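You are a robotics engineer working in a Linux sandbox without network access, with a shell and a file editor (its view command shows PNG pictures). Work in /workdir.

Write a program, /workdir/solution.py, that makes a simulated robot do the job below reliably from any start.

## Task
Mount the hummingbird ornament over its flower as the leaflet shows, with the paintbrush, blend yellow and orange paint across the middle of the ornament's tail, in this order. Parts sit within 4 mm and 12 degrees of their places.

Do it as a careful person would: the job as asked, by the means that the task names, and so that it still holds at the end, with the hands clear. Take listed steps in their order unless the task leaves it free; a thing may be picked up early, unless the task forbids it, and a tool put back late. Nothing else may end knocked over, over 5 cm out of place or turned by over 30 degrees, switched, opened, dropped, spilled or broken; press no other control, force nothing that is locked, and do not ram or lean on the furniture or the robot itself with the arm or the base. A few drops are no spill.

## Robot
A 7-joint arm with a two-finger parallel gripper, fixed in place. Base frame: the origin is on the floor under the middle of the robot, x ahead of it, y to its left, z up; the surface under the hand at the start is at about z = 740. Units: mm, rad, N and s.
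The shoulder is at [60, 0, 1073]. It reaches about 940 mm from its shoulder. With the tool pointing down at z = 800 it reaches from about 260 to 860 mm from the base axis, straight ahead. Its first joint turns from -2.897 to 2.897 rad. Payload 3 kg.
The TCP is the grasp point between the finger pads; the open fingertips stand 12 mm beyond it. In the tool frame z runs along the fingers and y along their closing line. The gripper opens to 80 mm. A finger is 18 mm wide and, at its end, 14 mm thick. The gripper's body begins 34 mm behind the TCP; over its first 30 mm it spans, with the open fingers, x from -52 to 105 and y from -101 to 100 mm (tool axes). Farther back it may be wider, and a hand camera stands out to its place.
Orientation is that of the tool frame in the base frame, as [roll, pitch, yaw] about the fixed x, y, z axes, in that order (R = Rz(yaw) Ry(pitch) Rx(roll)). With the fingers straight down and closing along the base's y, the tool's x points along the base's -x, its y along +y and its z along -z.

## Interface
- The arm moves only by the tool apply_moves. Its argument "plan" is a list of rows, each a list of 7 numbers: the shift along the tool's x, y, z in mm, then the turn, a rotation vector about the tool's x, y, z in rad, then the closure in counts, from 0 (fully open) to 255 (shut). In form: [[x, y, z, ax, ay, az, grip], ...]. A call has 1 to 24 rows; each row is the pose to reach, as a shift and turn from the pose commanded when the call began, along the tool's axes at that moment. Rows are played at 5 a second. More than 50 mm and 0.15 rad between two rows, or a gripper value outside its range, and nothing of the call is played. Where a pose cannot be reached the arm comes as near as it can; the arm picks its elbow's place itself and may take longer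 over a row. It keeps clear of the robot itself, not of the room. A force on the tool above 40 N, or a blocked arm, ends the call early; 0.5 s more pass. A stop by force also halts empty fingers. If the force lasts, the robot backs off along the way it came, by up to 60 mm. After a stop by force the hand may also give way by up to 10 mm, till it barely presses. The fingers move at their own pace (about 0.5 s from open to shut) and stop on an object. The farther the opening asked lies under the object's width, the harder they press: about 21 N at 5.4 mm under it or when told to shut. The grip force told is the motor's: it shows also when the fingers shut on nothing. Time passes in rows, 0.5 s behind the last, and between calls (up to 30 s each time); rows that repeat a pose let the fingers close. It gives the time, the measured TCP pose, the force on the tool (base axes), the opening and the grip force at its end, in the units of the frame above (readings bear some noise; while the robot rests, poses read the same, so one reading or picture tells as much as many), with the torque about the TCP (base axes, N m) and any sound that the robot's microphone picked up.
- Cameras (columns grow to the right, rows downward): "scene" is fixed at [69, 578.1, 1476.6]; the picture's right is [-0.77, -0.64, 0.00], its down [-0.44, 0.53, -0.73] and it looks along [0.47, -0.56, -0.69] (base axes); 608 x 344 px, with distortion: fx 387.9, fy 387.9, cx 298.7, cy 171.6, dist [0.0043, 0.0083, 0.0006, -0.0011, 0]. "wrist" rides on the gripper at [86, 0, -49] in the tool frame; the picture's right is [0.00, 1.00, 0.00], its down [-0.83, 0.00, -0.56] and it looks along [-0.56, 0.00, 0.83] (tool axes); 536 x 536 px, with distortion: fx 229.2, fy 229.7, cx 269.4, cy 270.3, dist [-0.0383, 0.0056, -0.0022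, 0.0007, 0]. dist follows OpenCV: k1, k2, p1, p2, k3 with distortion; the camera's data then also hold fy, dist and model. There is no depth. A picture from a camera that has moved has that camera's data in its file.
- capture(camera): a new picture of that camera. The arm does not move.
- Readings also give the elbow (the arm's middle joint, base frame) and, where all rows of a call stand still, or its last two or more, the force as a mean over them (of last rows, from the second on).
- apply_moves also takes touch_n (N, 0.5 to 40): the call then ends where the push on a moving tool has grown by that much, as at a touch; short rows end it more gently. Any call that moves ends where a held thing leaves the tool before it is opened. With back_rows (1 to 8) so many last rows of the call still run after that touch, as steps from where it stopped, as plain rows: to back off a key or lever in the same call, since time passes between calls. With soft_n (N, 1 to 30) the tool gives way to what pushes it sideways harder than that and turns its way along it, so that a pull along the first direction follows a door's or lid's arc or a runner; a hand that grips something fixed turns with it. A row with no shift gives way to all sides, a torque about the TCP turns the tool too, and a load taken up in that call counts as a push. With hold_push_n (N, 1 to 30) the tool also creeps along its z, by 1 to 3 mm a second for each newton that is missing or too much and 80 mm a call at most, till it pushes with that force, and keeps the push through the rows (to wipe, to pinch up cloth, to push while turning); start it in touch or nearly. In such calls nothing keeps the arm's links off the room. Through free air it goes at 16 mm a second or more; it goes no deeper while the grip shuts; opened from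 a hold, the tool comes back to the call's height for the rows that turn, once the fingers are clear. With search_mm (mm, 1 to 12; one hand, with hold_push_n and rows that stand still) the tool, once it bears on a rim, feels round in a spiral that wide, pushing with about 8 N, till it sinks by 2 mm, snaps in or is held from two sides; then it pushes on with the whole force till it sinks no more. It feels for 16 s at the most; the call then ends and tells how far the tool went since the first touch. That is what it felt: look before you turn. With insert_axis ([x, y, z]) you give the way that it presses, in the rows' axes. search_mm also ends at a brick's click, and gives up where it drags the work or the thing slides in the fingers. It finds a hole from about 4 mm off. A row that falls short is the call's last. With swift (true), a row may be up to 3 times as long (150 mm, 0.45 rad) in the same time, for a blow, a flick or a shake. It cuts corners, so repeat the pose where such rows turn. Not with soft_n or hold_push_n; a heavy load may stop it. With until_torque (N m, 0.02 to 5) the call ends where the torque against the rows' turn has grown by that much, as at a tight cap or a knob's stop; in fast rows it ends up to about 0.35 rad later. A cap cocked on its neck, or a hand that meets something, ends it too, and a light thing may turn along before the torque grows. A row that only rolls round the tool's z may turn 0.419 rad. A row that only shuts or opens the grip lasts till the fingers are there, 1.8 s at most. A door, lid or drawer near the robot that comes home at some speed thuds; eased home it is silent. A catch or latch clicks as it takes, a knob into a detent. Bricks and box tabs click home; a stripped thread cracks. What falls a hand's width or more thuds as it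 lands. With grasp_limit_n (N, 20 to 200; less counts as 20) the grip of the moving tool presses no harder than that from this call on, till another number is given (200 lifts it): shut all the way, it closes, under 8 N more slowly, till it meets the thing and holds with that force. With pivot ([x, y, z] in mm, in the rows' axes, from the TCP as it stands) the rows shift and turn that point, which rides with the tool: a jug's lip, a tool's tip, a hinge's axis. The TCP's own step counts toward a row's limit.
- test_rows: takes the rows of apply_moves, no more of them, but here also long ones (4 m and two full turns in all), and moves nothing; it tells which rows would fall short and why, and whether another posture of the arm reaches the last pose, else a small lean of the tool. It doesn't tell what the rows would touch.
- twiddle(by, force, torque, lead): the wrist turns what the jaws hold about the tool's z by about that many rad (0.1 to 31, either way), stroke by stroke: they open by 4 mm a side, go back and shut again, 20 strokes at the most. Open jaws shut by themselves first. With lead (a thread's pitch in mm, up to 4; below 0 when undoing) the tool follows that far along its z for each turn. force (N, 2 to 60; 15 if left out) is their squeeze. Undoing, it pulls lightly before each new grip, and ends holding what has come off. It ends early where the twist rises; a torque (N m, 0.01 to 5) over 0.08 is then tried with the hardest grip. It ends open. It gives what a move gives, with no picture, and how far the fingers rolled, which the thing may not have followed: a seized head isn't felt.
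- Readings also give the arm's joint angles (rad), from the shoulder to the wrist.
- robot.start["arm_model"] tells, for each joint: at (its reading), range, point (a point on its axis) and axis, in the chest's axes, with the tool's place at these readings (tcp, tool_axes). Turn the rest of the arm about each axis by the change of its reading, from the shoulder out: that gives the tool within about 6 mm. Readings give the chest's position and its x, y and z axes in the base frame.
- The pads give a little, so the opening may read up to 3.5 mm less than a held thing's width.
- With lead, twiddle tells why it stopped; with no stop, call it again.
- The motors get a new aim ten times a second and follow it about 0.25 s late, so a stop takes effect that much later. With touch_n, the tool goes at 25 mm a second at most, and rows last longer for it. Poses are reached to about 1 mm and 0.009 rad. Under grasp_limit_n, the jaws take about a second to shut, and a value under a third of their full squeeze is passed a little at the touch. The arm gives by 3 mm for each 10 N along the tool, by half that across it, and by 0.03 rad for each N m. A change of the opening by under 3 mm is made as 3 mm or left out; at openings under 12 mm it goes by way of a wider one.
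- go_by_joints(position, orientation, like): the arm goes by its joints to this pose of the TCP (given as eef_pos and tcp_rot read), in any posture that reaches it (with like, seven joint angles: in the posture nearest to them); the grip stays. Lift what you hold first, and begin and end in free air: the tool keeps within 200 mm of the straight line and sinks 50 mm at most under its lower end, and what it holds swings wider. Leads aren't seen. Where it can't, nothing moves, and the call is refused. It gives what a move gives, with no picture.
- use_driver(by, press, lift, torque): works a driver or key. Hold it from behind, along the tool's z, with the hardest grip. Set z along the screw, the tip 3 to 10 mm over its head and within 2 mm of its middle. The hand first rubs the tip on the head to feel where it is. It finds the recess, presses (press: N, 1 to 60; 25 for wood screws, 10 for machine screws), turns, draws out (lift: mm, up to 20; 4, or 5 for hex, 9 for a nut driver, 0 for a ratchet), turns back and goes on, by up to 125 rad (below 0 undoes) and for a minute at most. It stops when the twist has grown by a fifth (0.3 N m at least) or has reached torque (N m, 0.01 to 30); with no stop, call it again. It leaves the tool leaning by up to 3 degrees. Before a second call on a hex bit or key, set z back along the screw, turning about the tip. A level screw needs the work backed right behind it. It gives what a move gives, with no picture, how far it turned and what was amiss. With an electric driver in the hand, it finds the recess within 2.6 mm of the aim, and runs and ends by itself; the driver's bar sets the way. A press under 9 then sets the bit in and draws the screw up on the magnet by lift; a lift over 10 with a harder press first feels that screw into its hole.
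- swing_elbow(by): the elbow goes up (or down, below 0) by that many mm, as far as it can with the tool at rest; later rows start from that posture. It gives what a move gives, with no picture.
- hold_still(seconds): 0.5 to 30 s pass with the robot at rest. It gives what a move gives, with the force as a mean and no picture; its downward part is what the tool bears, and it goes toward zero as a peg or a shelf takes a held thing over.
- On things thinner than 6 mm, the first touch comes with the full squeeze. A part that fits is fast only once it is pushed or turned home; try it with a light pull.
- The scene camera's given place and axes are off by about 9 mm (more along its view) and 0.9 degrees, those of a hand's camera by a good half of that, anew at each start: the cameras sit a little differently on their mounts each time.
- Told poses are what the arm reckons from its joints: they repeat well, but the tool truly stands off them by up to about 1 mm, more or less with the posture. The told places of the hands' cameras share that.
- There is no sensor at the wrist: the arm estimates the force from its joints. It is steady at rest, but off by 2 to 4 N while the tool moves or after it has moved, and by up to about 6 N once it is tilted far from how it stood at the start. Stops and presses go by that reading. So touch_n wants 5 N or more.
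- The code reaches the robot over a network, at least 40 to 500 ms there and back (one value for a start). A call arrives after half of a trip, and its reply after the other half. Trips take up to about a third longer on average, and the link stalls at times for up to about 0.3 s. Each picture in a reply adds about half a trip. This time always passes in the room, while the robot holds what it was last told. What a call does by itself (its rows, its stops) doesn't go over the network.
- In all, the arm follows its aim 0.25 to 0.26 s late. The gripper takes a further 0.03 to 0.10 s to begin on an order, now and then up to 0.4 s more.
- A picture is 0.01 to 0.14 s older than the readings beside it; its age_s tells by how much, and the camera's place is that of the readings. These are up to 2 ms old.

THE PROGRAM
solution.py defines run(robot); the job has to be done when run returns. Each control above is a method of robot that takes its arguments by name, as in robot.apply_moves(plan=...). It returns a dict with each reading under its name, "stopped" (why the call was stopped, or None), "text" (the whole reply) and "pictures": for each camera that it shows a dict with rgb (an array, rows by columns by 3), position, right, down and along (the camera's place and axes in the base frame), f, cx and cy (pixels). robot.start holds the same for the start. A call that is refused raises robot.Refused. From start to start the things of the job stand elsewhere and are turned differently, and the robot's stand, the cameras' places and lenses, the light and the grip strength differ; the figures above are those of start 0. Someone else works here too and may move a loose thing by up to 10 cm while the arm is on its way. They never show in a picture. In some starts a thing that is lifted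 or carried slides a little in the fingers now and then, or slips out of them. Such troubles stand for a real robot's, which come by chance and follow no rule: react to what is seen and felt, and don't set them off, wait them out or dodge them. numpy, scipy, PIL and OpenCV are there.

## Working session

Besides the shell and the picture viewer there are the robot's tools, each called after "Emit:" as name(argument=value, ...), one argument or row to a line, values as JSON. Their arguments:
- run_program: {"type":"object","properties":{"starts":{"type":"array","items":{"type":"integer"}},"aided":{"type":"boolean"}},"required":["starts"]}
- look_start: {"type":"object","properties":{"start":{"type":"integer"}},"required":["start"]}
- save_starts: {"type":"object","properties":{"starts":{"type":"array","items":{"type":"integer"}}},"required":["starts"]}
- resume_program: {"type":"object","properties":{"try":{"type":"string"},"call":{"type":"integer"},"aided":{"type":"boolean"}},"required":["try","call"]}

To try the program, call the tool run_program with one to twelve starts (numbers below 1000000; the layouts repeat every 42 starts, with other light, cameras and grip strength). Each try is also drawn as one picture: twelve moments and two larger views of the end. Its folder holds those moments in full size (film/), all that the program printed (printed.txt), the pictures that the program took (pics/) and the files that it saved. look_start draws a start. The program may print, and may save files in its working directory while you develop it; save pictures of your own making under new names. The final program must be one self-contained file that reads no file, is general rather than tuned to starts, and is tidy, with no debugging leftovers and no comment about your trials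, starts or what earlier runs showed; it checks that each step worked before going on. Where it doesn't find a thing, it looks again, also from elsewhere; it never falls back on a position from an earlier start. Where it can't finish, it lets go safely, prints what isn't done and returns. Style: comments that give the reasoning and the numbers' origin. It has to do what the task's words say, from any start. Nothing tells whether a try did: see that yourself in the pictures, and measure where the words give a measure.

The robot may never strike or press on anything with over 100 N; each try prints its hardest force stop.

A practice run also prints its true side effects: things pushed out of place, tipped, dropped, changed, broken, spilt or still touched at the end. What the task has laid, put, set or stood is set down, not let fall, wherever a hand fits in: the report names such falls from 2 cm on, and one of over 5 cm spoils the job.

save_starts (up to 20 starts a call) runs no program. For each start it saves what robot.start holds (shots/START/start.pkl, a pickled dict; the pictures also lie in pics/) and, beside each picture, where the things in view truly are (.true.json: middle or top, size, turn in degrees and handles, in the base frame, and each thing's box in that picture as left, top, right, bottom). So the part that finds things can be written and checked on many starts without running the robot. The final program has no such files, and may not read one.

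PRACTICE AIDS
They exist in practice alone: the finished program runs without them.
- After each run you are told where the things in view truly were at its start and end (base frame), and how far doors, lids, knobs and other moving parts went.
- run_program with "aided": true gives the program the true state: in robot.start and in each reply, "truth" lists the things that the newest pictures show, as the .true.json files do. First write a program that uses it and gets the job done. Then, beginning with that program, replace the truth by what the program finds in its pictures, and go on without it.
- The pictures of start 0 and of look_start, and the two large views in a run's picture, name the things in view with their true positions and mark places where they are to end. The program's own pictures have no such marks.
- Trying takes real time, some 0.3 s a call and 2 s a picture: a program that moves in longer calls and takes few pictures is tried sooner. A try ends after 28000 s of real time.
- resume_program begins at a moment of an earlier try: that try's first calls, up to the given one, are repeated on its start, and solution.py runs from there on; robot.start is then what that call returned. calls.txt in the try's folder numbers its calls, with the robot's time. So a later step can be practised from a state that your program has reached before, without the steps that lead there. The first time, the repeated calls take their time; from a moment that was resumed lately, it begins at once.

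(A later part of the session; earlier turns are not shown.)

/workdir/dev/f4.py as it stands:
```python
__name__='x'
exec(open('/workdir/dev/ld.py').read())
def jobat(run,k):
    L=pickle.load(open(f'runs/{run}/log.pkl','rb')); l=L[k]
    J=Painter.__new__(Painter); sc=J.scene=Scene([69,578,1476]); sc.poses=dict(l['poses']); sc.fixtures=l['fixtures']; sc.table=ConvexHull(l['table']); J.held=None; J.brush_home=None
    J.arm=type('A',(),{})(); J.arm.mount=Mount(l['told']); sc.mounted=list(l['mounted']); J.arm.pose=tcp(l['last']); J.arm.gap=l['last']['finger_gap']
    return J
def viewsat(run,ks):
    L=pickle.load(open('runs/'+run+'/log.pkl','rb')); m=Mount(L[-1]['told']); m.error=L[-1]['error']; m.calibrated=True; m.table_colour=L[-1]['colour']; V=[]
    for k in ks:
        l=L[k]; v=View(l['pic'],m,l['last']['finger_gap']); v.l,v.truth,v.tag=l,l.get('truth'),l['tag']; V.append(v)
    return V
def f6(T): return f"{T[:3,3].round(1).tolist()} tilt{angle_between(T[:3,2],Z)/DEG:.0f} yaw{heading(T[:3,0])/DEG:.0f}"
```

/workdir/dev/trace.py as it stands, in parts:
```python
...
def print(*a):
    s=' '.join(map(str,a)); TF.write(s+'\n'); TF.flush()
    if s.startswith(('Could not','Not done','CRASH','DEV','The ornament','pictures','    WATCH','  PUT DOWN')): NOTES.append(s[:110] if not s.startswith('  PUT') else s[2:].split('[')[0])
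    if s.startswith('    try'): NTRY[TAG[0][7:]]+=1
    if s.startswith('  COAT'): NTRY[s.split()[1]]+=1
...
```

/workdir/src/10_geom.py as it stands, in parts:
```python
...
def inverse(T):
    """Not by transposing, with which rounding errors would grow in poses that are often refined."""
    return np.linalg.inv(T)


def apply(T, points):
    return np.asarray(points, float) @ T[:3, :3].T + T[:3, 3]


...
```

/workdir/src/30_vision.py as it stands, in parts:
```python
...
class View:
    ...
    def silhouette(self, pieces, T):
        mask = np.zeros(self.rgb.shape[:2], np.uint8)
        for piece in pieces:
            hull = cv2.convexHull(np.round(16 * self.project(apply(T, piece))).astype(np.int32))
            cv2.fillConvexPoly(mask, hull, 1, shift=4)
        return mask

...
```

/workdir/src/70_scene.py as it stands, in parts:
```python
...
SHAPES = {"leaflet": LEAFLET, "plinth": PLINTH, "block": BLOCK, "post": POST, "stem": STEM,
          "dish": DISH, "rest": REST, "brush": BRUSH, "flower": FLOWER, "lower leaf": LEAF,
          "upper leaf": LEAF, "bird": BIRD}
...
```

View /workdir/dev/a.png

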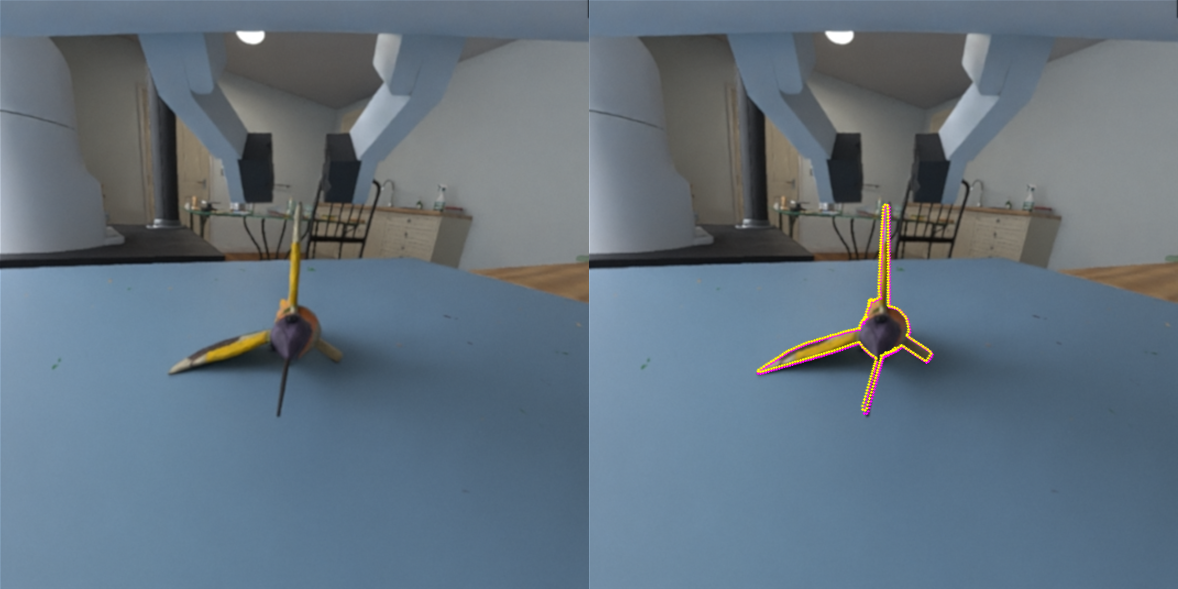

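```bash
cd /workdir && python3 - <<'E'
exec(open('/workdir/dev/f4.py').read())
J=jobat('033_start442',64); v=viewsat('033_start442',[64])[0]
for n,T in J.scene.poses.items():
    z=apply(inverse(v.camera)@T,SHAPES[n].corners)[:,2]
    print(n,'depth',z.min().round(),z.max().round(),'covers',v.silhouette(SHAPES[n].pieces,T).mean().round(2))
E
for s in 432 439 433; do echo == $s; awk '/found bird/,/PAINT yellow/' runs/033_start$s/trace.txt | cut -c1-130 | grep -v "grip p.. q.... \[.*\] .* truth.*xx" | awk '/grip p/{if(n++<4)print;next}{print}'; done
```

```text
leaflet depth -580.0 -142.0 covers 1.0
plinth depth -236.0 -63.0 covers 0.0
block depth -109.0 70.0 covers 0.0
dish depth -226.0 -107.0 covers 0.0
rest depth -306.0 -207.0 covers 0.0
brush depth -277.0 -159.0 covers 0.0
post depth -205.0 -158.0 covers 0.0
stem depth -159.0 -127.0 covers 0.0
lower leaf depth -151.0 -104.0 covers 0.0
upper leaf depth -176.0 -132.0 covers 0.0
flower depth -182.0 -138.0 covers 0.0
bird depth 74.0 167.0 covers 0.01
== 432
found bird p63 [676.0, 499.0, 770.0] tilt 12 truth d[0.4, -0.7, -0.8] yaw-136.0 tilt13 z[724.0, 819.0]
  take bird #169 at [9.3, -33.4, 57.5] z [-0.5, 0.65, -0.57] y [0.0, 0.66, 0.75]
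    #176 1 {'grasp_limit_n': 25.0} -> z799.9 gap3.1 F[-0.7, -0.2, -0.4] 
  insert bird #177 [(1.2, 0)]
    grip p66 q0.94 [-2.4, -1.2] 3.7 truth d[-1.5, -4.4, -2.7] yaw-82.0 tilt5 z[874.0, 950.0]
    PLINTH True [2.37, -4.83, 0.0] [0.0, 0.0, 0.3]
    sight post p66 0.93 [-0.24, -0.03, 0.0] [0.2, -0.6, -1.3] 
    grip p67 q0.94 [-1.2, -0.0] 1.2 truth d[-1.5, -4.9, -3.2] yaw-84.0 tilt2 z[852.0, 923.0]
    sight post p67 0.94 [-0.31, 0.05, 0.0] [0.3, -0.8, -0.6] 
    grip p68 q0.94 [-0.3, 0.0] 0.2 truth d[-1.2, -4.7, -3.0] yaw-85.0 tilt1 z[848.0, 917.0]
    sight post p68 0.91 [-0.35, 0.06, -0.0] [0.3, -0.9, -0.6] 
    try #187 [0.0, 0.0, 0.0] rim -3.2
    grip p69 q0.89 [0.4, -0.1] -0.2 truth d[-1.2, -4.1, -3.1] yaw-86.0 tilt2 z[838.0, 908.0]
    sight post p70 0.96 [-0.37, 0.02, -0.0] [0.4, -0.9, -0.7] 
    try #192 [0.0, 0.0, 0.0] rim -3.0
    try #195 [0.7, -0.3, 0.0] rim -2.9
    try #198 [-0.7, 0.3, 0.0] rim -2.8
    try #201 [0.3, 0.7, 0.0] rim -3.2
    try #204 [-0.3, -0.7, 0.0] rim -3.5
    sight post p76 0.87 [-0.36, -0.02, -0.0] [0.5, -0.9, -0.7] 
    sight post p77 0.96 [-0.35, 0.0, -0.0] [0.3, -0.8, -0.8] 
    try #211 [1.1, 0.4, 0.0] rim -3.3
    try #214 [0.4, -1.1, 0.0] rim -2.7
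    try #217 [-0.4, 1.1, 0.0] rim -3.1
    try #220 [-1.1, -0.4, 0.0] rim -2.7
    try #222 [1.5, -0.6, 0.0] IN
    home at -2.8 F4.1
    straightened [1.5, 0.3, -0.2]
    sight bird p82 0.89 [-0.6, 0.27, -2.87] [-1.2, -0.9, -0.2] truth d[-2.2, -4.3, -2.9] yaw-85.0 tilt0 z[816.0, 883.0]
      off 3.5 1.5
    PLINTH True [-1.04, 5.52, 0.0] [0.0, 0.0, -0.6]
    sight bird p83 0.63 [-0.29, -0.57, -0.14] [0.4, -1.2, 0.3] truth d[1.9, -3.1, -0.1] yaw-85.0 tilt0 z[816.0, 883.0]
      off 1.8 1.3
PAINT yellow # 230
== 439
found bird p59 [731.0, 488.0, 758.0] tilt 51 truth d[-0.5, 0.3, -0.4] yaw-2.0 tilt51 z[685.0, 830.0]
  take bird #159 at [4.0, -23.0, 48.5] z [0.64, 0.58, -0.51] y [0.0, 0.66, 0.75]
    #165 1 {'grasp_limit_n': 25.0} -> z784.8 gap3.4 F[-0.6, -0.5, 0.8] 
  insert bird #166 [(0.6, 0)]
    grip p62 q0.86 [-1.2, 0.5] 0.1 truth d[-1.7, -1.5, 0.8] yaw-106.0 tilt3 z[876.0, 948.0]
    sight post p62 0.98 [0.02, -0.24, 0.0] [-0.0, 0.1, 1.0] 
    grip p63 q0.82 [-0.1, 0.3] -0.0 truth d[-2.0, -1.9, 1.5] yaw-106.0 tilt2 z[848.0, 918.0]
    sight post p63 0.84 [0.06, -0.15, 0.0] [0.1, 0.6, 0.3] 
    grip p64 q0.84 [0.3, -0.4] -0.2 truth d[-2.0, -1.3, 0.5] yaw-106.0 tilt2 z[844.0, 913.0]
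    sight post p64 0.87 [-0.03, -0.17, 0.0] [0.2, 0.3, -0.4] 
    try #175 [0.0, 0.0, 0.0] rim -0.5
    grip p65 q0.88 [-0.0, 0.2] 0.3 truth d[-1.7, -2.0, 1.4] yaw-106.0 tilt3 z[833.0, 906.0]
    sight post p66 0.90 [-0.05, -0.12, 0.0] [0.0, 0.6, -0.1] 
    try #180 [0.0, 0.0, 0.0] rim -0.2
    try #183 [-0.1, -0.8, 0.0] rim -0.3
    try #186 [0.1, 0.8, 0.0] rim -0.3
    try #189 [0.8, -0.1, 0.0] rim -0.4
    try #192 [-0.8, 0.2, 0.0] rim -0.1
    sight post p72 0.88 [-0.03, 0.08, 0.0] [0.1, 0.2, -0.1] 
    sight post p73 0.92 [-0.05, 0.1, 0.0] [0.0, 0.6, -0.2] 
    try #199 [0.7, -0.7, 0.1] rim -0.3
    try #201 [-0.9, -0.4, 0.1] IN
    home at -0.3 F-0.1
    straightened [-0.5, -0.9, 0.1]
    sight bird p75 0.80 [0.48, -0.16, -0.13] [-0.0, -1.1, -0.2] truth d[-1.7, -0.0, 0.9] yaw-106.0 tilt0 z[816.0, 882.0]
      off 0.8 1.1
PAINT yellow # 206
== 433
found bird p62 [876.0, 387.0, 757.0] tilt 51 truth d[0.2, 1.7, -0.8] yaw27.0 tilt51 z[685.0, 830.0]
  take bird #162 at [-29.9, -3.9, 36.9] z [0.82, 0.49, -0.29] y [0.32, 0.02, 0.95]
    #168 1 {'grasp_limit_n': 25.0} -> z782.8 gap2.5 F[-0.2, -0.7, 0.4] 
  PUT DOWN bird #169 [397.25, 385.67, 742.65] [-37.3, 36.4, -12.8]
    grip p65 q0.94 [0.6, 0.1] -0.2 truth d[0.3, 0.3, 0.5] yaw-28.0 tilt53 z[714.0, 860.0]
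    #174 18 {'touch_n': 5.5} -> z783.0 gap2.5 F[2.0, 0.2, 0.1] stopped in row 18: the force on the tool changed by as much as was 
found bird p67 [425.0, 400.0, 757.0] tilt 51 truth d[-0.5, -0.3, -0.5] yaw-27.0 tilt51 z[685.0, 830.0]
  take bird #181 at [4.0, -23.0, 48.5] z [0.17, 0.74, -0.65] y [0.0, 0.66, 0.75]
    #188 1 {'grasp_limit_n': 25.0} -> z785.0 gap3.5 F[-1.1, -1.4, -1.1] 
  insert bird #189 [(0.4, 0)]
    grip p70 q0.91 [-1.2, -0.6] 1.2 truth d[0.1, 2.1, -0.3] yaw52.0 tilt2 z[879.0, 949.0]
    sight post p70 0.87 [0.06, -0.11, 0.0] [0.2, -0.2, -0.6] 
    grip p71 q0.89 [0.2, -0.2] -0.1 truth d[0.8, 2.4, 0.1] yaw51.0 tilt1 z[850.0, 918.0]
    sight post p71 0.92 [-0.05, -0.07, 0.0] [-0.2, 0.2, -0.4] 
    grip p72 q0.89 [-0.0, 0.1] -0.1 truth d[0.7, 2.0, 0.2] yaw51.0 tilt1 z[845.0, 913.0]
    sight post p72 0.97 [0.06, -0.25, 0.0] [-0.3, -0.0, -0.3] 
    try #196 [0.0, 0.0, 0.0] IN
    home at -0.6 F0.5
    straightened [-0.0, -0.1, 0.0]
    sight bird p73 0.92 [0.21, -0.54, -0.97] [-0.8, -0.7, -1.3] truth d[-0.0, 1.6, 0.1] yaw51.0 tilt0 z[816.0, 882.0]
      off 1.3 1.7
PAINT yellow # 201
found bird p106 [472.0, 139.0, 850.0] tilt 3 truth d[0.0, 1.1, -0.3] yaw52.0 tilt2 z[815.0, 884.0]
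  take bird #312 at [4.0, -23.0, 48.5] z [0.0, 0.75, -0.66] y [0.0, 0.66, 0.75]
    #319 1 {'grasp_limit_n': 25.0} -> z864.5 gap3.5 F[-1.4, -0.3, -1.8] 
  insert bird #320 [(0.4, 0)]
    sight post p109 0.95 [0.18, -0.19, 0.0] [0.2, -0.1, -0.7] 
    sight post p110 0.98 [0.06, -0.2, 0.0] [0.2, -0.1, -0.7] 
    sight post p111 0.85 [0.11, -0.29, -0.0] [0.2, -0.1, -0.8] 
    sight post p112 0.92 [0.12, -0.31, 0.0] [0.1, -0.2, 0.5] 
    try #329 [0.0, 0.0, 0.0] IN
    home at -1.0 F-0.9
    straightened [-1.0, 0.6, 0.4]
    sight bird p113 0.87 [0.14, -0.49, -0.81] [-1.0, -1.0, -1.0] truth d[0.0, 1.7, 0.2] yaw52.0 tilt0 z[816.0, 882.0]
      off 1.2 1.7
    sight bird p114 0.84 [0.24, -0.44, -0.86] [-0.9, -1.1, -0.9] truth d[-0.1, 1.8, 0.2] yaw52.0 tilt0 z[816.0, 882.0]
      off 1.2 1.7
    sight flower p115 0.95 [0.21, -0.32, -0.12] [0.5, -0.6, 0.5] truth d[-1.0, 1.7, 0.4] yaw-37.0 tilt0 z[800.0, 830.0]
      off 0.1 0.9
    sight upper leaf p116 0.85 [-0.05, 0.2, 0.11] [-2.3, 1.9, -2.3] truth d[-1.6, 1.3, 1.0] yaw-37.0 tilt5 z[769.0, 787.0]
      off 0.6 3.8
    sight lower leaf p117 1.01 [0.11, -0.04, 0.19] [-0.1, 0.0, 0.4] truth d[-1.0, -0.9, 0.8] yaw53.0 tilt0 z[760.0, 773.0]
      off 0.2 0.4
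TAILPIC 118
The ornament is mounted and its tail painted.
pictures 120 real 1892 robot 849.8
```

```bash
cd /workdir && wc -l src/*.py && cat src/10_geom.py src/20_room.py src/30_vision.py
```

```text
   175 src/10_geom.py
   120 src/20_room.py
   247 src/30_vision.py
   188 src/40_shapes.py
    51 src/45_stances.py
   218 src/50_colour.py
   160 src/55_held.py
    85 src/60_arm.py
   137 src/70_scene.py
   150 src/72_grasps.py
   359 src/75_job.py
   260 src/80_mount.py
   253 src/85_paint.py
    76 src/90_run.py
  2479 total
import collections
import functools
import itertools
import math

import cv2
import numpy as np
from scipy.spatial import ConvexHull, KDTree
from scipy.spatial.transform import Rotation

# Lengths are in mm, angles in rad, and a pose is a 4 x 4 matrix in the base frame.
DEG = math.pi / 180
TABLE = 740.0
X, Y, Z = np.eye(3)


class Setback(Exception):
    """A step did not work out; the caller may look again and retry."""


class Regrip(Setback):
    """The held thing has to be put down and taken anew."""


# ---------------------------------------------------------------------------------------------
# Geometry
# ---------------------------------------------------------------------------------------------

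def unit(v):
    v = np.asarray(v, float)
    return v / np.maximum(np.linalg.norm(v, axis=-1, keepdims=True), 1e-12)


def pose(p=(0, 0, 0), rotation=None):
    T = np.eye(4)
    T[:3, 3] = p
    if rotation is not None:
        T[:3, :3] = rotation
    return T


def shift(x=0.0, y=0.0, z=0.0):
    return pose((x, y, z))


def turn(vector):
    return pose(rotation=cv2.Rodrigues(np.asarray(vector, float))[0])


def inverse(T):
    """Not by transposing, with which rounding errors would grow in poses that are often refined."""
    return np.linalg.inv(T)


def apply(T, points):
    return np.asarray(points, float) @ T[:3, :3].T + T[:3, 3]


def rotvec(T):
    return Rotation.from_matrix(T[:3, :3]).as_rotvec()


def difference(A, B):
    """Distance and angle between two poses."""
    return np.linalg.norm(A[:3, 3] - B[:3, 3]), np.linalg.norm(rotvec(inverse(A) @ B))


def between(A, B, share):
    T = A @ turn(share * rotvec(inverse(A) @ B))
    T[:3, 3] = A[:3, 3] + share * (B[:3, 3] - A[:3, 3])
    return T


def line(A, B, step, turn_step=0.1):
    """Poses from A (left out) to B, at most a step apart."""
    distance, angle = difference(A, B)
    n = max(1, math.ceil(distance / step), math.ceil(angle / turn_step))
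    return [between(A, B, k / n) for k in range(1, n + 1)]


def heading(v):
    return math.atan2(v[1], v[0])


def angle_between(a, b):
    return math.atan2(np.linalg.norm(np.cross(a, b)), np.dot(a, b))


def wrap(angle):
    return (angle + math.pi) % (2 * math.pi) - math.pi


def frame(p, z_axis, y_axis):
    """The pose at p with this z axis and a y axis as near as possible to the given one."""
    z = unit(z_axis)
    x = unit(np.cross(y_axis, z))
    return pose(p, np.c_[x, np.cross(z, x), z])


def rolled(T, y_axis):
    """A pose turned about its x, till its y is as near as possible to the given axis."""
    return frame(T[:3, 3], T[:3, 0], y_axis) @ turn(-90 * DEG * Y)


# Fingers straight down, camera on the side of the base's -x.
DOWN = pose(rotation=np.diag([-1.0, 1.0, -1.0]))


# ---------------------------------------------------------------------------------------------
# Kinematics. The link lengths are those of robot.start["arm_model"], turned back to zero
# readings. The third joint is held at zero, which is the elbow-up posture.
# ---------------------------------------------------------------------------------------------

SHOULDER = np.array([60.0, 0.0, 1073.0])
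UPPER, FORE, ELBOW_OFFSET, WRIST_OFFSET, WRIST_TO_TCP = 316.0, 384.0, 82.5, 88.0, 207.0
# Inside the joints' ranges, and clear of the stretched elbow (0.467) and straight wrist (0).
JOINT_LOW = np.array([-2.6, -1.0, -1.0, 0.55, -2.4, 0.22, -3.55])
JOINT_HIGH = np.array([2.6, 1.65, 1.0, 2.92, 2.4, 3.0, 1.98])
# Work is planned within those limits; corrections and routes may pass them by this much.
JOINT_SLACK = np.array([0.1, 0.1, 0.1, 0.05, 0.1, 0.1, 0.08])


def forward(q):
    T = pose(SHOULDER) @ turn(q[0] * Z) @ turn(q[1] * Y) @ turn(q[2] * Z)
    T = T @ shift(ELBOW_OFFSET, 0, UPPER) @ turn(q[3] * Y) @ shift(-ELBOW_OFFSET, 0, FORE)
    T = T @ turn(q[4] * Z) @ turn(q[5] * Y) @ shift(-WRIST_OFFSET, 0, WRIST_TO_TCP)
    return T @ turn(q[6] * Z)


def posture(T):
    """Joint angles, elbow and wrist centre for a tool pose; None if it is out of reach.

    The wrist centre stands off the tool's axis towards the forearm, and the forearm's
    direction follows from the wrist centre, so the two are iterated."""
    upper, fore = math.hypot(UPPER, ELBOW_OFFSET), math.hypot(FORE, ELBOW_OFFSET)
    upper_kink, fore_kink = math.atan2(ELBOW_OFFSET, UPPER), math.atan2(ELBOW_OFFSET, FORE)
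    z = T[:3, 2]
    hub = T[:3, 3] - WRIST_TO_TCP * z - SHOULDER
    side = -unit(hub - (hub @ z) * z)
    for _ in range(20):
        wrist = hub + WRIST_OFFSET * side
        reach, q1 = np.linalg.norm(wrist), heading(wrist)
        cosine = (reach ** 2 - upper ** 2 - fore ** 2) / (2 * upper * fore)
        bend = math.acos(max(-1.0, min(1.0, cosine)))
        lean = (math.acos(wrist[2] / reach)
                - math.atan2(fore * math.sin(bend), upper + fore * math.cos(bend)))
        q2, q4 = lean - upper_kink, bend + upper_kink + fore_kink
        out = np.array([math.cos(q1), math.sin(q1), 0.0])
        forearm = math.sin(q2 + q4) * out + math.cos(q2 + q4) * Z
        change = -unit(forearm - (forearm @ z) * z) - side
        if change @ change < 1e-8:
            break
        side = unit(side + 0.8 * change)
    else:
        return None
    across = np.array([-out[1], out[0], 0.0])
    q5 = math.atan2(z @ across, z @ (math.cos(q2 + q4) * out - math.sin(q2 + q4) * Z))
    q6 = math.acos(max(-1.0, min(1.0, forearm @ z)))
    middle = (JOINT_LOW[6] + JOINT_HIGH[6]) / 2
    q7 = middle + wrap(math.atan2(-side @ T[:3, 1], side @ T[:3, 0]) - middle)
    q = np.array([q1, q2, 0.0, q4, q5, q6, q7])
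    if (q < JOINT_LOW - JOINT_SLACK).any() or (q > JOINT_HIGH + JOINT_SLACK).any():
        return None
    return q, SHOULDER + upper * (math.sin(lean) * out + math.cos(lean) * Z), SHOULDER + wrist


def strain(T):
    """Grows from zero as a pose nears a joint's end, the stretched elbow or a straight wrist."""
    found = posture(T)
    if found is None:
        return math.inf
    q = found[0]
    margin = np.minimum(q - JOINT_LOW, JOINT_HIGH - q)
    return float(np.sum(np.maximum(0, 1 - margin / 0.35) ** 2) + 0.2 * max(0.0, abs(q[4]) - 0.8)
                 + 10 * (margin < 0).any())


# ---------------------------------------------------------------------------------------------
# Keeping clear. Things are clouds of surface points, the hand is a set of boxes in the tool
# frame (low and high corner, from its outline in the scene camera), the arm a few capsules.
# ---------------------------------------------------------------------------------------------

HAND_BOXES = [[(-23, -102, -108), (23, 102, -34)],     # body
              [(-53, -17, -80), (-23, 17, -38)],       # block on its back
              [(23, -8, -95), (72, 8, -62)],           # camera stalk
              [(70, -15, -76), (106, 15, -44)],        # camera
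              [(-46, -90, -150), (46, 100, -100)]]     # last link with its lug and cable
HAND_CAMERA = (86, 0, -49)
CORNER_BITS = np.array([[i, j, k] for i in (0, 1) for j in (0, 1) for k in (0, 1)])


def finger_boxes(gap):
    boxes = []
    for low, high in [((-9, gap / 2, -8), (9, gap / 2 + 14, 12)),
                      ((-11, gap / 2 + 1, -34), (11, gap / 2 + 25, -8))]:
        boxes += [[low, high], [(low[0], -high[1], low[2]), (high[0], -low[1], high[2])]]
    return boxes


def box_distance(boxes, points):
    """Least distance of the points from the boxes; below zero where one is inside."""
    if not len(points):
        return 100.0
    boxes = np.asarray(boxes, float)
    out = np.maximum(boxes[:, None, 0] - points, points - boxes[:, None, 1])
    return (np.linalg.norm(np.maximum(out, 0), axis=2) + np.minimum(out.max(2), 0)).min()


def height_of(boxes, T):
    """Height of the boxes' lowest corner over the table."""
    boxes = np.asarray(boxes, float)
    corners = boxes[:, :1] + CORNER_BITS * (boxes[:, 1:] - boxes[:, :1])
    return apply(T, corners)[..., 2].min() - TABLE


def capsule_distance(a, b, radius, points):
    distance = min(a[2], b[2]) - TABLE
    if len(points):
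        share = np.clip((points - a) @ (b - a) / ((b - a) @ (b - a)), 0, 1)
        distance = min(distance, np.linalg.norm(points - a - share[:, None] * (b - a), axis=1).min())
    return distance - radius


def clearance(T, gap, points, load=None, table_under_fingers=True):
    """The least room around hand, arm and load; -inf where the pose is out of reach.

    load is the held thing's (shape, pose in the tool frame)."""
    found = posture(T)
    if found is None:
        return -math.inf
    _, elbow, wrist = found
    local = apply(inverse(T), points)
    local = local[(np.abs(local - (25, 0, -30)) < (140, 150, 170)).all(1)]
    fingers = finger_boxes(gap)
    room = [box_distance(HAND_BOXES + fingers, local),
            height_of(HAND_BOXES + (fingers if table_under_fingers else []), T)]
    if load is not None:
        shape, grip = load
        room += [box_distance(shape.boxes, apply(inverse(grip), local)),
                 apply(T @ grip, shape.corners)[:, 2].min() - TABLE]
    hub = T[:3, 3] - WRIST_TO_TCP * T[:3, 2]
    # The forearm's shell passes the wrist on one side, up to 130 mm from its centre.
    aside = 72 * unit(np.cross(T[:3, 2], wrist - hub))
    high = points[points[:, 2] > min(hub[2], wrist[2]) - 170]
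    for a, b, radius in [(hub + 60 * T[:3, 2], hub - 45 * T[:3, 2], 50),
                         (wrist - aside, wrist + aside, 58), (wrist, elbow, 70),
                         (wrist - aside, elbow, 55), (wrist + aside, elbow, 55)]:
        room.append(capsule_distance(a, b, radius, high))
    return min(room)


def joint_path(start, goal):
    """Tool poses along the straight way between two postures, a row's length apart."""
    poses, last = [], forward(start)
    for share in np.linspace(0, 1, 2 + int(40 * np.abs(goal - start).max())):
        T = forward(start + share * (goal - start))
        distance, angle = difference(last, T)
        if distance > 24 or angle > 0.09:
            poses.append(T)
            last = T
    return poses + [forward(goal)]


def raised(T, rise):
    """The pose so much higher: straight up or, with the arm stretched, swung up at the shoulder."""
    if posture(shift(z=rise) @ T) is not None:
        return shift(z=rise) @ T
    axis = np.cross(T[:3, 3] - SHOULDER, Z)
    return pose(SHOULDER) @ turn(rise * axis / (axis @ axis)) @ pose(-SHOULDER) @ T


def find_route(start, goal, room):
    """Poses that lead from start to goal with room(pose) to spare all the way; None if none do.

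    The way is up, across and down, as low as it may be. Where that is blocked, as by the
    leaflet, it goes by a pose drawn in towards the robot. The way up or down may be tight,
    if it has to be, and is then slower."""
    def ramp(T, height, wanted):
        top = raised(T, max(0.0, height - T[2, 3]))
        poses = line(T, top, 2 * wanted) if height > T[2, 3] else []
        least = min(room(T) - 2.5, wanted)
        return (top, poses) if room(top) >= 18 and all(room(P) >= least for P in poses) else (None, [])

    for wanted, drawn_in in itertools.product((9.5, 3.5), (False, True)):
        for height in (0, 830, 870, 910, 950, 1000, 1060):
            (a, up), (b, down) = ramp(start, height, wanted), ramp(goal, height, wanted)
            if a is None or b is None:
                continue
            stops = [posture(a)[0], posture(b)[0]]
            if drawn_in:
                stops[1:1] = [np.array([q[0], 0, 0, 2.0, 0, 1.14, q[6]]) for q in stops]
            across = [T for p, q in zip(stops, stops[1:]) for T in joint_path(p, q)]
            if all(room(T) >= 18 for T in across):
                return up + across + down[-2::-1] + ([goal] if down else [])
    return None


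# ---------------------------------------------------------------------------------------------
# Pictures
# ---------------------------------------------------------------------------------------------

class Mount:
    """Where a camera is said to sit on the hand, and how it truly stands off that place."""

    def __init__(self, told):
        self.told = told
        self.error = np.eye(4)
        self.calibrated = False
        self.table_colour = None


def told_camera(picture):
    axes = np.c_[picture["right"], picture["down"], picture["along"]]
    return pose(picture["position"], Rotation.from_matrix(axes).as_matrix())


class View:
    """One picture with its camera. gap is the fingers' opening; None for the fixed camera."""

    def __init__(self, picture, mount, gap=None):
        self.rgb = np.asarray(picture["rgb"])
        self.image = cv2.GaussianBlur(self.rgb.astype(np.float32), (0, 0), 0.6)
        self.told, self.mount, self.gap = told_camera(picture), mount, gap
        self.focal = np.array([picture["f"], picture.get("fy", picture["f"])])
        self.centre = np.array([picture["cx"], picture["cy"]])
        self.dist = np.array(picture.get("dist", np.zeros(5)), float)
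        self.maps = {}

    @property
    def camera(self):
        return self.told @ self.mount.error

    @property
    def tool(self):
        """The tool's pose; the camera's told place is steadier than the eef_pos reading."""
        return self.told @ inverse(self.mount.told)

    def project(self, points, camera=None):
        local = apply(inverse(self.camera if camera is None else camera), points)
        flat = np.clip(local[..., :2] / np.maximum(local[..., 2:], 1.0), -1.9, 1.9)
        x, y = flat[..., 0], flat[..., 1]
        k1, k2, p1, p2, k3 = self.dist
        r = x * x + y * y
        radial = 1 + r * (k1 + r * (k2 + r * k3))
        return np.stack([x * radial + 2 * p1 * x * y + p2 * (r + 2 * x * x),
                         y * radial + p1 * (r + 2 * y * y) + 2 * p2 * x * y],
                        -1) * self.focal + self.centre

    def rays(self, pixels):
        K = np.array([[self.focal[0], 0, self.centre[0]], [0, self.focal[1], self.centre[1]], Z])
        flat = cv2.undistortPoints(np.asarray(pixels, float).reshape(-1, 1, 2), K, self.dist)[:, 0]
        return unit(np.c_[flat, np.ones(len(flat))] @ self.camera[:3, :3].T)

    def on_plane(self, pixels, z):
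        rays, origin = self.rays(pixels), self.camera[:3, 3]
        return origin + rays * ((z - origin[2]) / np.minimum(rays[:, 2], -1e-3))[:, None]

    def silhouette(self, pieces, T):
        mask = np.zeros(self.rgb.shape[:2], np.uint8)
        for piece in pieces:
            hull = cv2.convexHull(np.round(16 * self.project(apply(T, piece))).astype(np.int32))
            cv2.fillConvexPoly(mask, hull, 1, shift=4)
        return mask

    def unhidden(self):
        """1 where the picture shows the room rather than the hand."""
        key = ("unhidden", self.mount.calibrated)
        if key not in self.maps:
            hidden = np.zeros(self.rgb.shape[:2], np.uint8)
            if self.gap is not None:
                boxes = np.array(finger_boxes(self.gap), float)
                corners = boxes[:, :1] + CORNER_BITS * (boxes[:, 1:] - boxes[:, :1])
                hidden = self.silhouette(corners, self.tool)
                # The edge of the gripper's body runs across the foot of the picture.
                edge = self.project(apply(self.tool, [(17, y, -34.5) for y in range(-60, 61, 20)]))
                rows, columns = np.ogrid[:len(hidden), :len(hidden[0])]
                hidden[rows > np.interp(columns, *edge.T)] = 1
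                # An uncalibrated camera may be 10 mm off, 25 px at the fingers' distance.
                width = 5 if self.mount.calibrated else 51
                hidden = cv2.dilate(hidden, np.ones((width, width), np.uint8))
            hidden[:3] = hidden[-3:] = hidden[:, :3] = hidden[:, -3:] = 1
            self.maps[key] = 1.0 - hidden.astype(np.float32)
        return self.maps[key]


def sample(image, pixels, method=cv2.INTER_LINEAR):
    """The image's values at pixels of any shape (..., 2); zero outside."""
    flat = np.asarray(pixels, np.float32).reshape(-1, 2)
    padded = np.resize(flat, (len(flat) // 1024 + 1, 1024, 2))      # remap wants a 2-D grid
    values = cv2.remap(image, padded, None, method).reshape((-1,) + image.shape[2:])
    return values[:len(flat)].reshape(np.shape(pixels)[:-1] + image.shape[2:])


# ---------------------------------------------------------------------------------------------
# Fitting shapes to pictures. A shape is a union of convex pieces, so its outline in a picture
# is made of the pieces' convex hulls; marks are flat openings in its top faces.
# ---------------------------------------------------------------------------------------------

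def rim(pixels, points, spacing):
    """Points along the convex hull of a projected piece, with the outward normals there."""
    order = cv2.convexHull(pixels.astype(np.float32), returnPoints=False)[:, 0]
    after = np.roll(order, -1)
    edges = pixels[after] - pixels[order]
    lengths = np.linalg.norm(edges, axis=1) + 1e-9
    ends = np.cumsum(lengths)
    along = np.arange(spacing / 2, ends[-1], spacing)
    k = np.searchsorted(ends, along)
    share = (1 - (ends[k] - along) / lengths[k])[:, None]
    normals = unit(np.c_[edges[:, 1], -edges[:, 0]])
    return (points[order[k]] * (1 - share) + points[after[k]] * share, normals[k],
            (normals, (normals * pixels[order]).sum(1)))


def contour(view, pieces, T, spacing=2.0):
    """Points of the pieces' joint silhouette (in their frame), its normals in the picture, and
    the number of each point's piece."""
    rims = [rim(view.project(apply(T, piece)), piece, spacing) for piece in pieces]
    owner = np.concatenate([np.full(len(r[0]), k) for k, r in enumerate(rims)])
    points, normals = np.vstack([r[0] for r in rims]), np.vstack([r[1] for r in rims])
    outside = view.project(apply(T, points)) + 1.5 * normals
    keep = np.ones(len(points), bool)
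    for k, (_, _, (sides, offsets)) in enumerate(rims):
        keep &= (owner == k) | ((outside @ sides.T - offsets).max(1) > 0)
    return points[keep], normals[keep], owner[keep]


def in_sight(view, points, hidden_by=()):
    """Which points neither the hand nor one of the things (shape, pose) in hidden_by covers."""
    seen = sample(view.unhidden(), view.project(points)) > 0.99
    for shape, T in hidden_by:
        seen &= ~shape.hides(T, view.camera[:3, 3], points)
    return seen


def marks_in_view(view, shape, T, spacing=2.0):
    """Points on the marks that face the camera, and their normals in the picture."""
    eye = apply(inverse(T), view.camera[:3, 3])
    rims = [rim(view.project(apply(T, mark)), mark, spacing)
            for mark in shape.marks if unit(eye - mark.mean(0))[2] > 0.15]
    return np.vstack([np.empty((0, 3))] + [r[0] for r in rims]), np.vstack([np.empty((0, 2))] + [r[1] for r in rims])


def outline(view, shape, T, hidden_by=(), spacing=2.0):
    """The points of silhouette and marks that are in sight, and their normals in the picture."""
    points, normals, owner = contour(view, shape.pieces, T, spacing)
    marks, mark_normals = marks_in_view(view, shape, T, spacing / 2)
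    points = np.vstack([points[owner < shape.outlined], marks])
    normals = np.vstack([normals[owner < shape.outlined], mark_normals])
    seen = in_sight(view, apply(T, points), hidden_by)
    return points[seen], normals[seen]


def find_edges(view, pixels, normals, reach):
    """How far along each normal the strongest nearby colour step lies, and whether there is one."""
    steps = np.arange(-reach - 1, reach + 1.01, 0.25)
    lines = pixels[:, None] + steps[:, None] * normals[:, None]
    across = (normals[:, ::-1] * (1, -1))[:, None]
    profile = sum(sample(view.image, lines + k * across, cv2.INTER_CUBIC) for k in (-0.8, 0, 0.8)) / 3
    slope = np.linalg.norm(profile[:, 4:] - profile[:, :-4], axis=2)
    steps = steps[2:-2]
    peaks = (slope[:, 2:-2] >= slope[:, 1:-3]) & (slope[:, 2:-2] > slope[:, 3:-1])
    nearness = np.exp(-0.5 * (steps[2:-2] / (0.8 * reach)) ** 2)
    best = 2 + np.argmax(np.sqrt(slope[:, 2:-2]) * peaks * nearness, axis=1)
    rows = np.arange(len(pixels))
    left, top, right = (slope[rows, best + k] for k in (-2, 0, 2))
    vertex = np.clip(0.5 * (left - right) / np.minimum(left - 2 * top + right, -1e-6), -1, 1)
    # Grain alone gives slopes of up to about 3 grey levels a pixel.
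    return steps[best] + 0.5 * vertex, peaks[rows, best - 2] & (top > 4)


def twist(x):
    return shift(*x[:3]) @ turn(x[3:6])


def adjust(sightings, place, spread, reaches, x=None):
    """Gauss-Newton fit of parameters to the edges seen, held to zero by their spread.

    sightings lists (view, shape, hidden_by); place(x) gives each one's shape and camera pose.
    Returns the parameters and the share of the outline that has an edge within a pixel."""
    spread = np.asarray(spread, float)
    free = np.flatnonzero(spread)
    x = np.zeros(len(spread)) if x is None else np.array(x, float)
    support = 0.0
    for reach in reaches:
        marks, count = [], 0
        for (view, shape, hidden_by), (T, camera) in zip(sightings, place(x)):
            points, normals = outline(view, shape, T, hidden_by)
            pixels = view.project(apply(T, points), camera)
            offsets, found = find_edges(view, pixels, normals, reach)
            marks.append((view, points[found], normals[found], ((pixels * normals).sum(1) + offsets)[found]))
            count += len(points)
        if sum(len(mark[1]) for mark in marks) < 12:
            return x, 0.0

        def misfit(x):
            return np.concatenate([(view.project(apply(T, points), camera) * normals).sum(1) - seen
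                                   for (view, points, normals, seen), (T, camera) in zip(marks, place(x))])

        residual = misfit(x)
        jacobian = np.stack([(misfit(x + 1e-4 * np.eye(len(x))[k]) - residual) / 1e-4 for k in free], 1)
        step = np.zeros(len(free))
        for _ in range(6):
            # Cauchy weights. Neighbouring points share their errors, so each counts as 1.5 px.
            weight = 1 / (1 + ((residual + jacobian @ step) / (0.25 * reach)) ** 2) / 1.5 ** 2
            step = -np.linalg.solve((jacobian.T * weight) @ jacobian + np.diag(spread[free] ** -2),
                                    (jacobian.T * weight) @ residual + x[free] / spread[free] ** 2)
        x[free] += step
        support = np.sum(np.abs(residual + jacobian @ step) < 1.0) / count
    return x, support


def fit(views, shape, T, spread, about=None, hidden_by=(), reaches=(5, 4, 3, 2, 2), start=None):
    """Refines a pose. spread: how far it may shift along and turn about the axes of `about`
    (by default the base's axes at the shape's origin); zero holds that freedom fixed.
    start is a first guess of that change."""
    about = pose(T[:3, 3]) if about is None else about
    local = inverse(about) @ T

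    def place(x):
        return [(about @ twist(x) @ local, view.camera) for view in views]

    x, support = adjust([(view, shape, hidden_by) for view in views], place, spread, reaches, start)
    return about @ twist(x) @ local, support


def calibrate(views, shape, T):
    """Fits the hand camera's true place, together with a known shape standing on the table.

    Each view also gets a small freedom of its own, for the arm's posture-dependent error. Parallel
    edges are easily taken for each other, so the fit is repeated from all round the best so far."""
    spread = [6, 6, 10, DEG, DEG, DEG] + [20, 20, 0.4, 0, 0, 0.2]
    spread += [0.3, 0.3, 0.3, 0.08 * DEG, 0.08 * DEG, 0.08 * DEG] * len(views)

    def place(x):
        return [(T @ twist(x[6:12]), view.told @ twist(x) @ twist(x[12 + 6 * k:])) for k, view in enumerate(views)]

    x, support = np.zeros(len(spread)), -1.0
    for nudge in np.vstack([np.zeros((2, 3)), 1.5 * np.eye(3), -1.5 * np.eye(3)]):
        start = np.r_[x[:3] + nudge, x[3:12], np.zeros(6 * len(views))]
        found = adjust([(view, shape, ()) for view in views], place, spread, (12, 9, 6, 4, 3, 2, 2), start)
        x, support = max((x, support), found, key=lambda option: option[1])
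    return twist(x), T @ twist(x[6:12]), support
```

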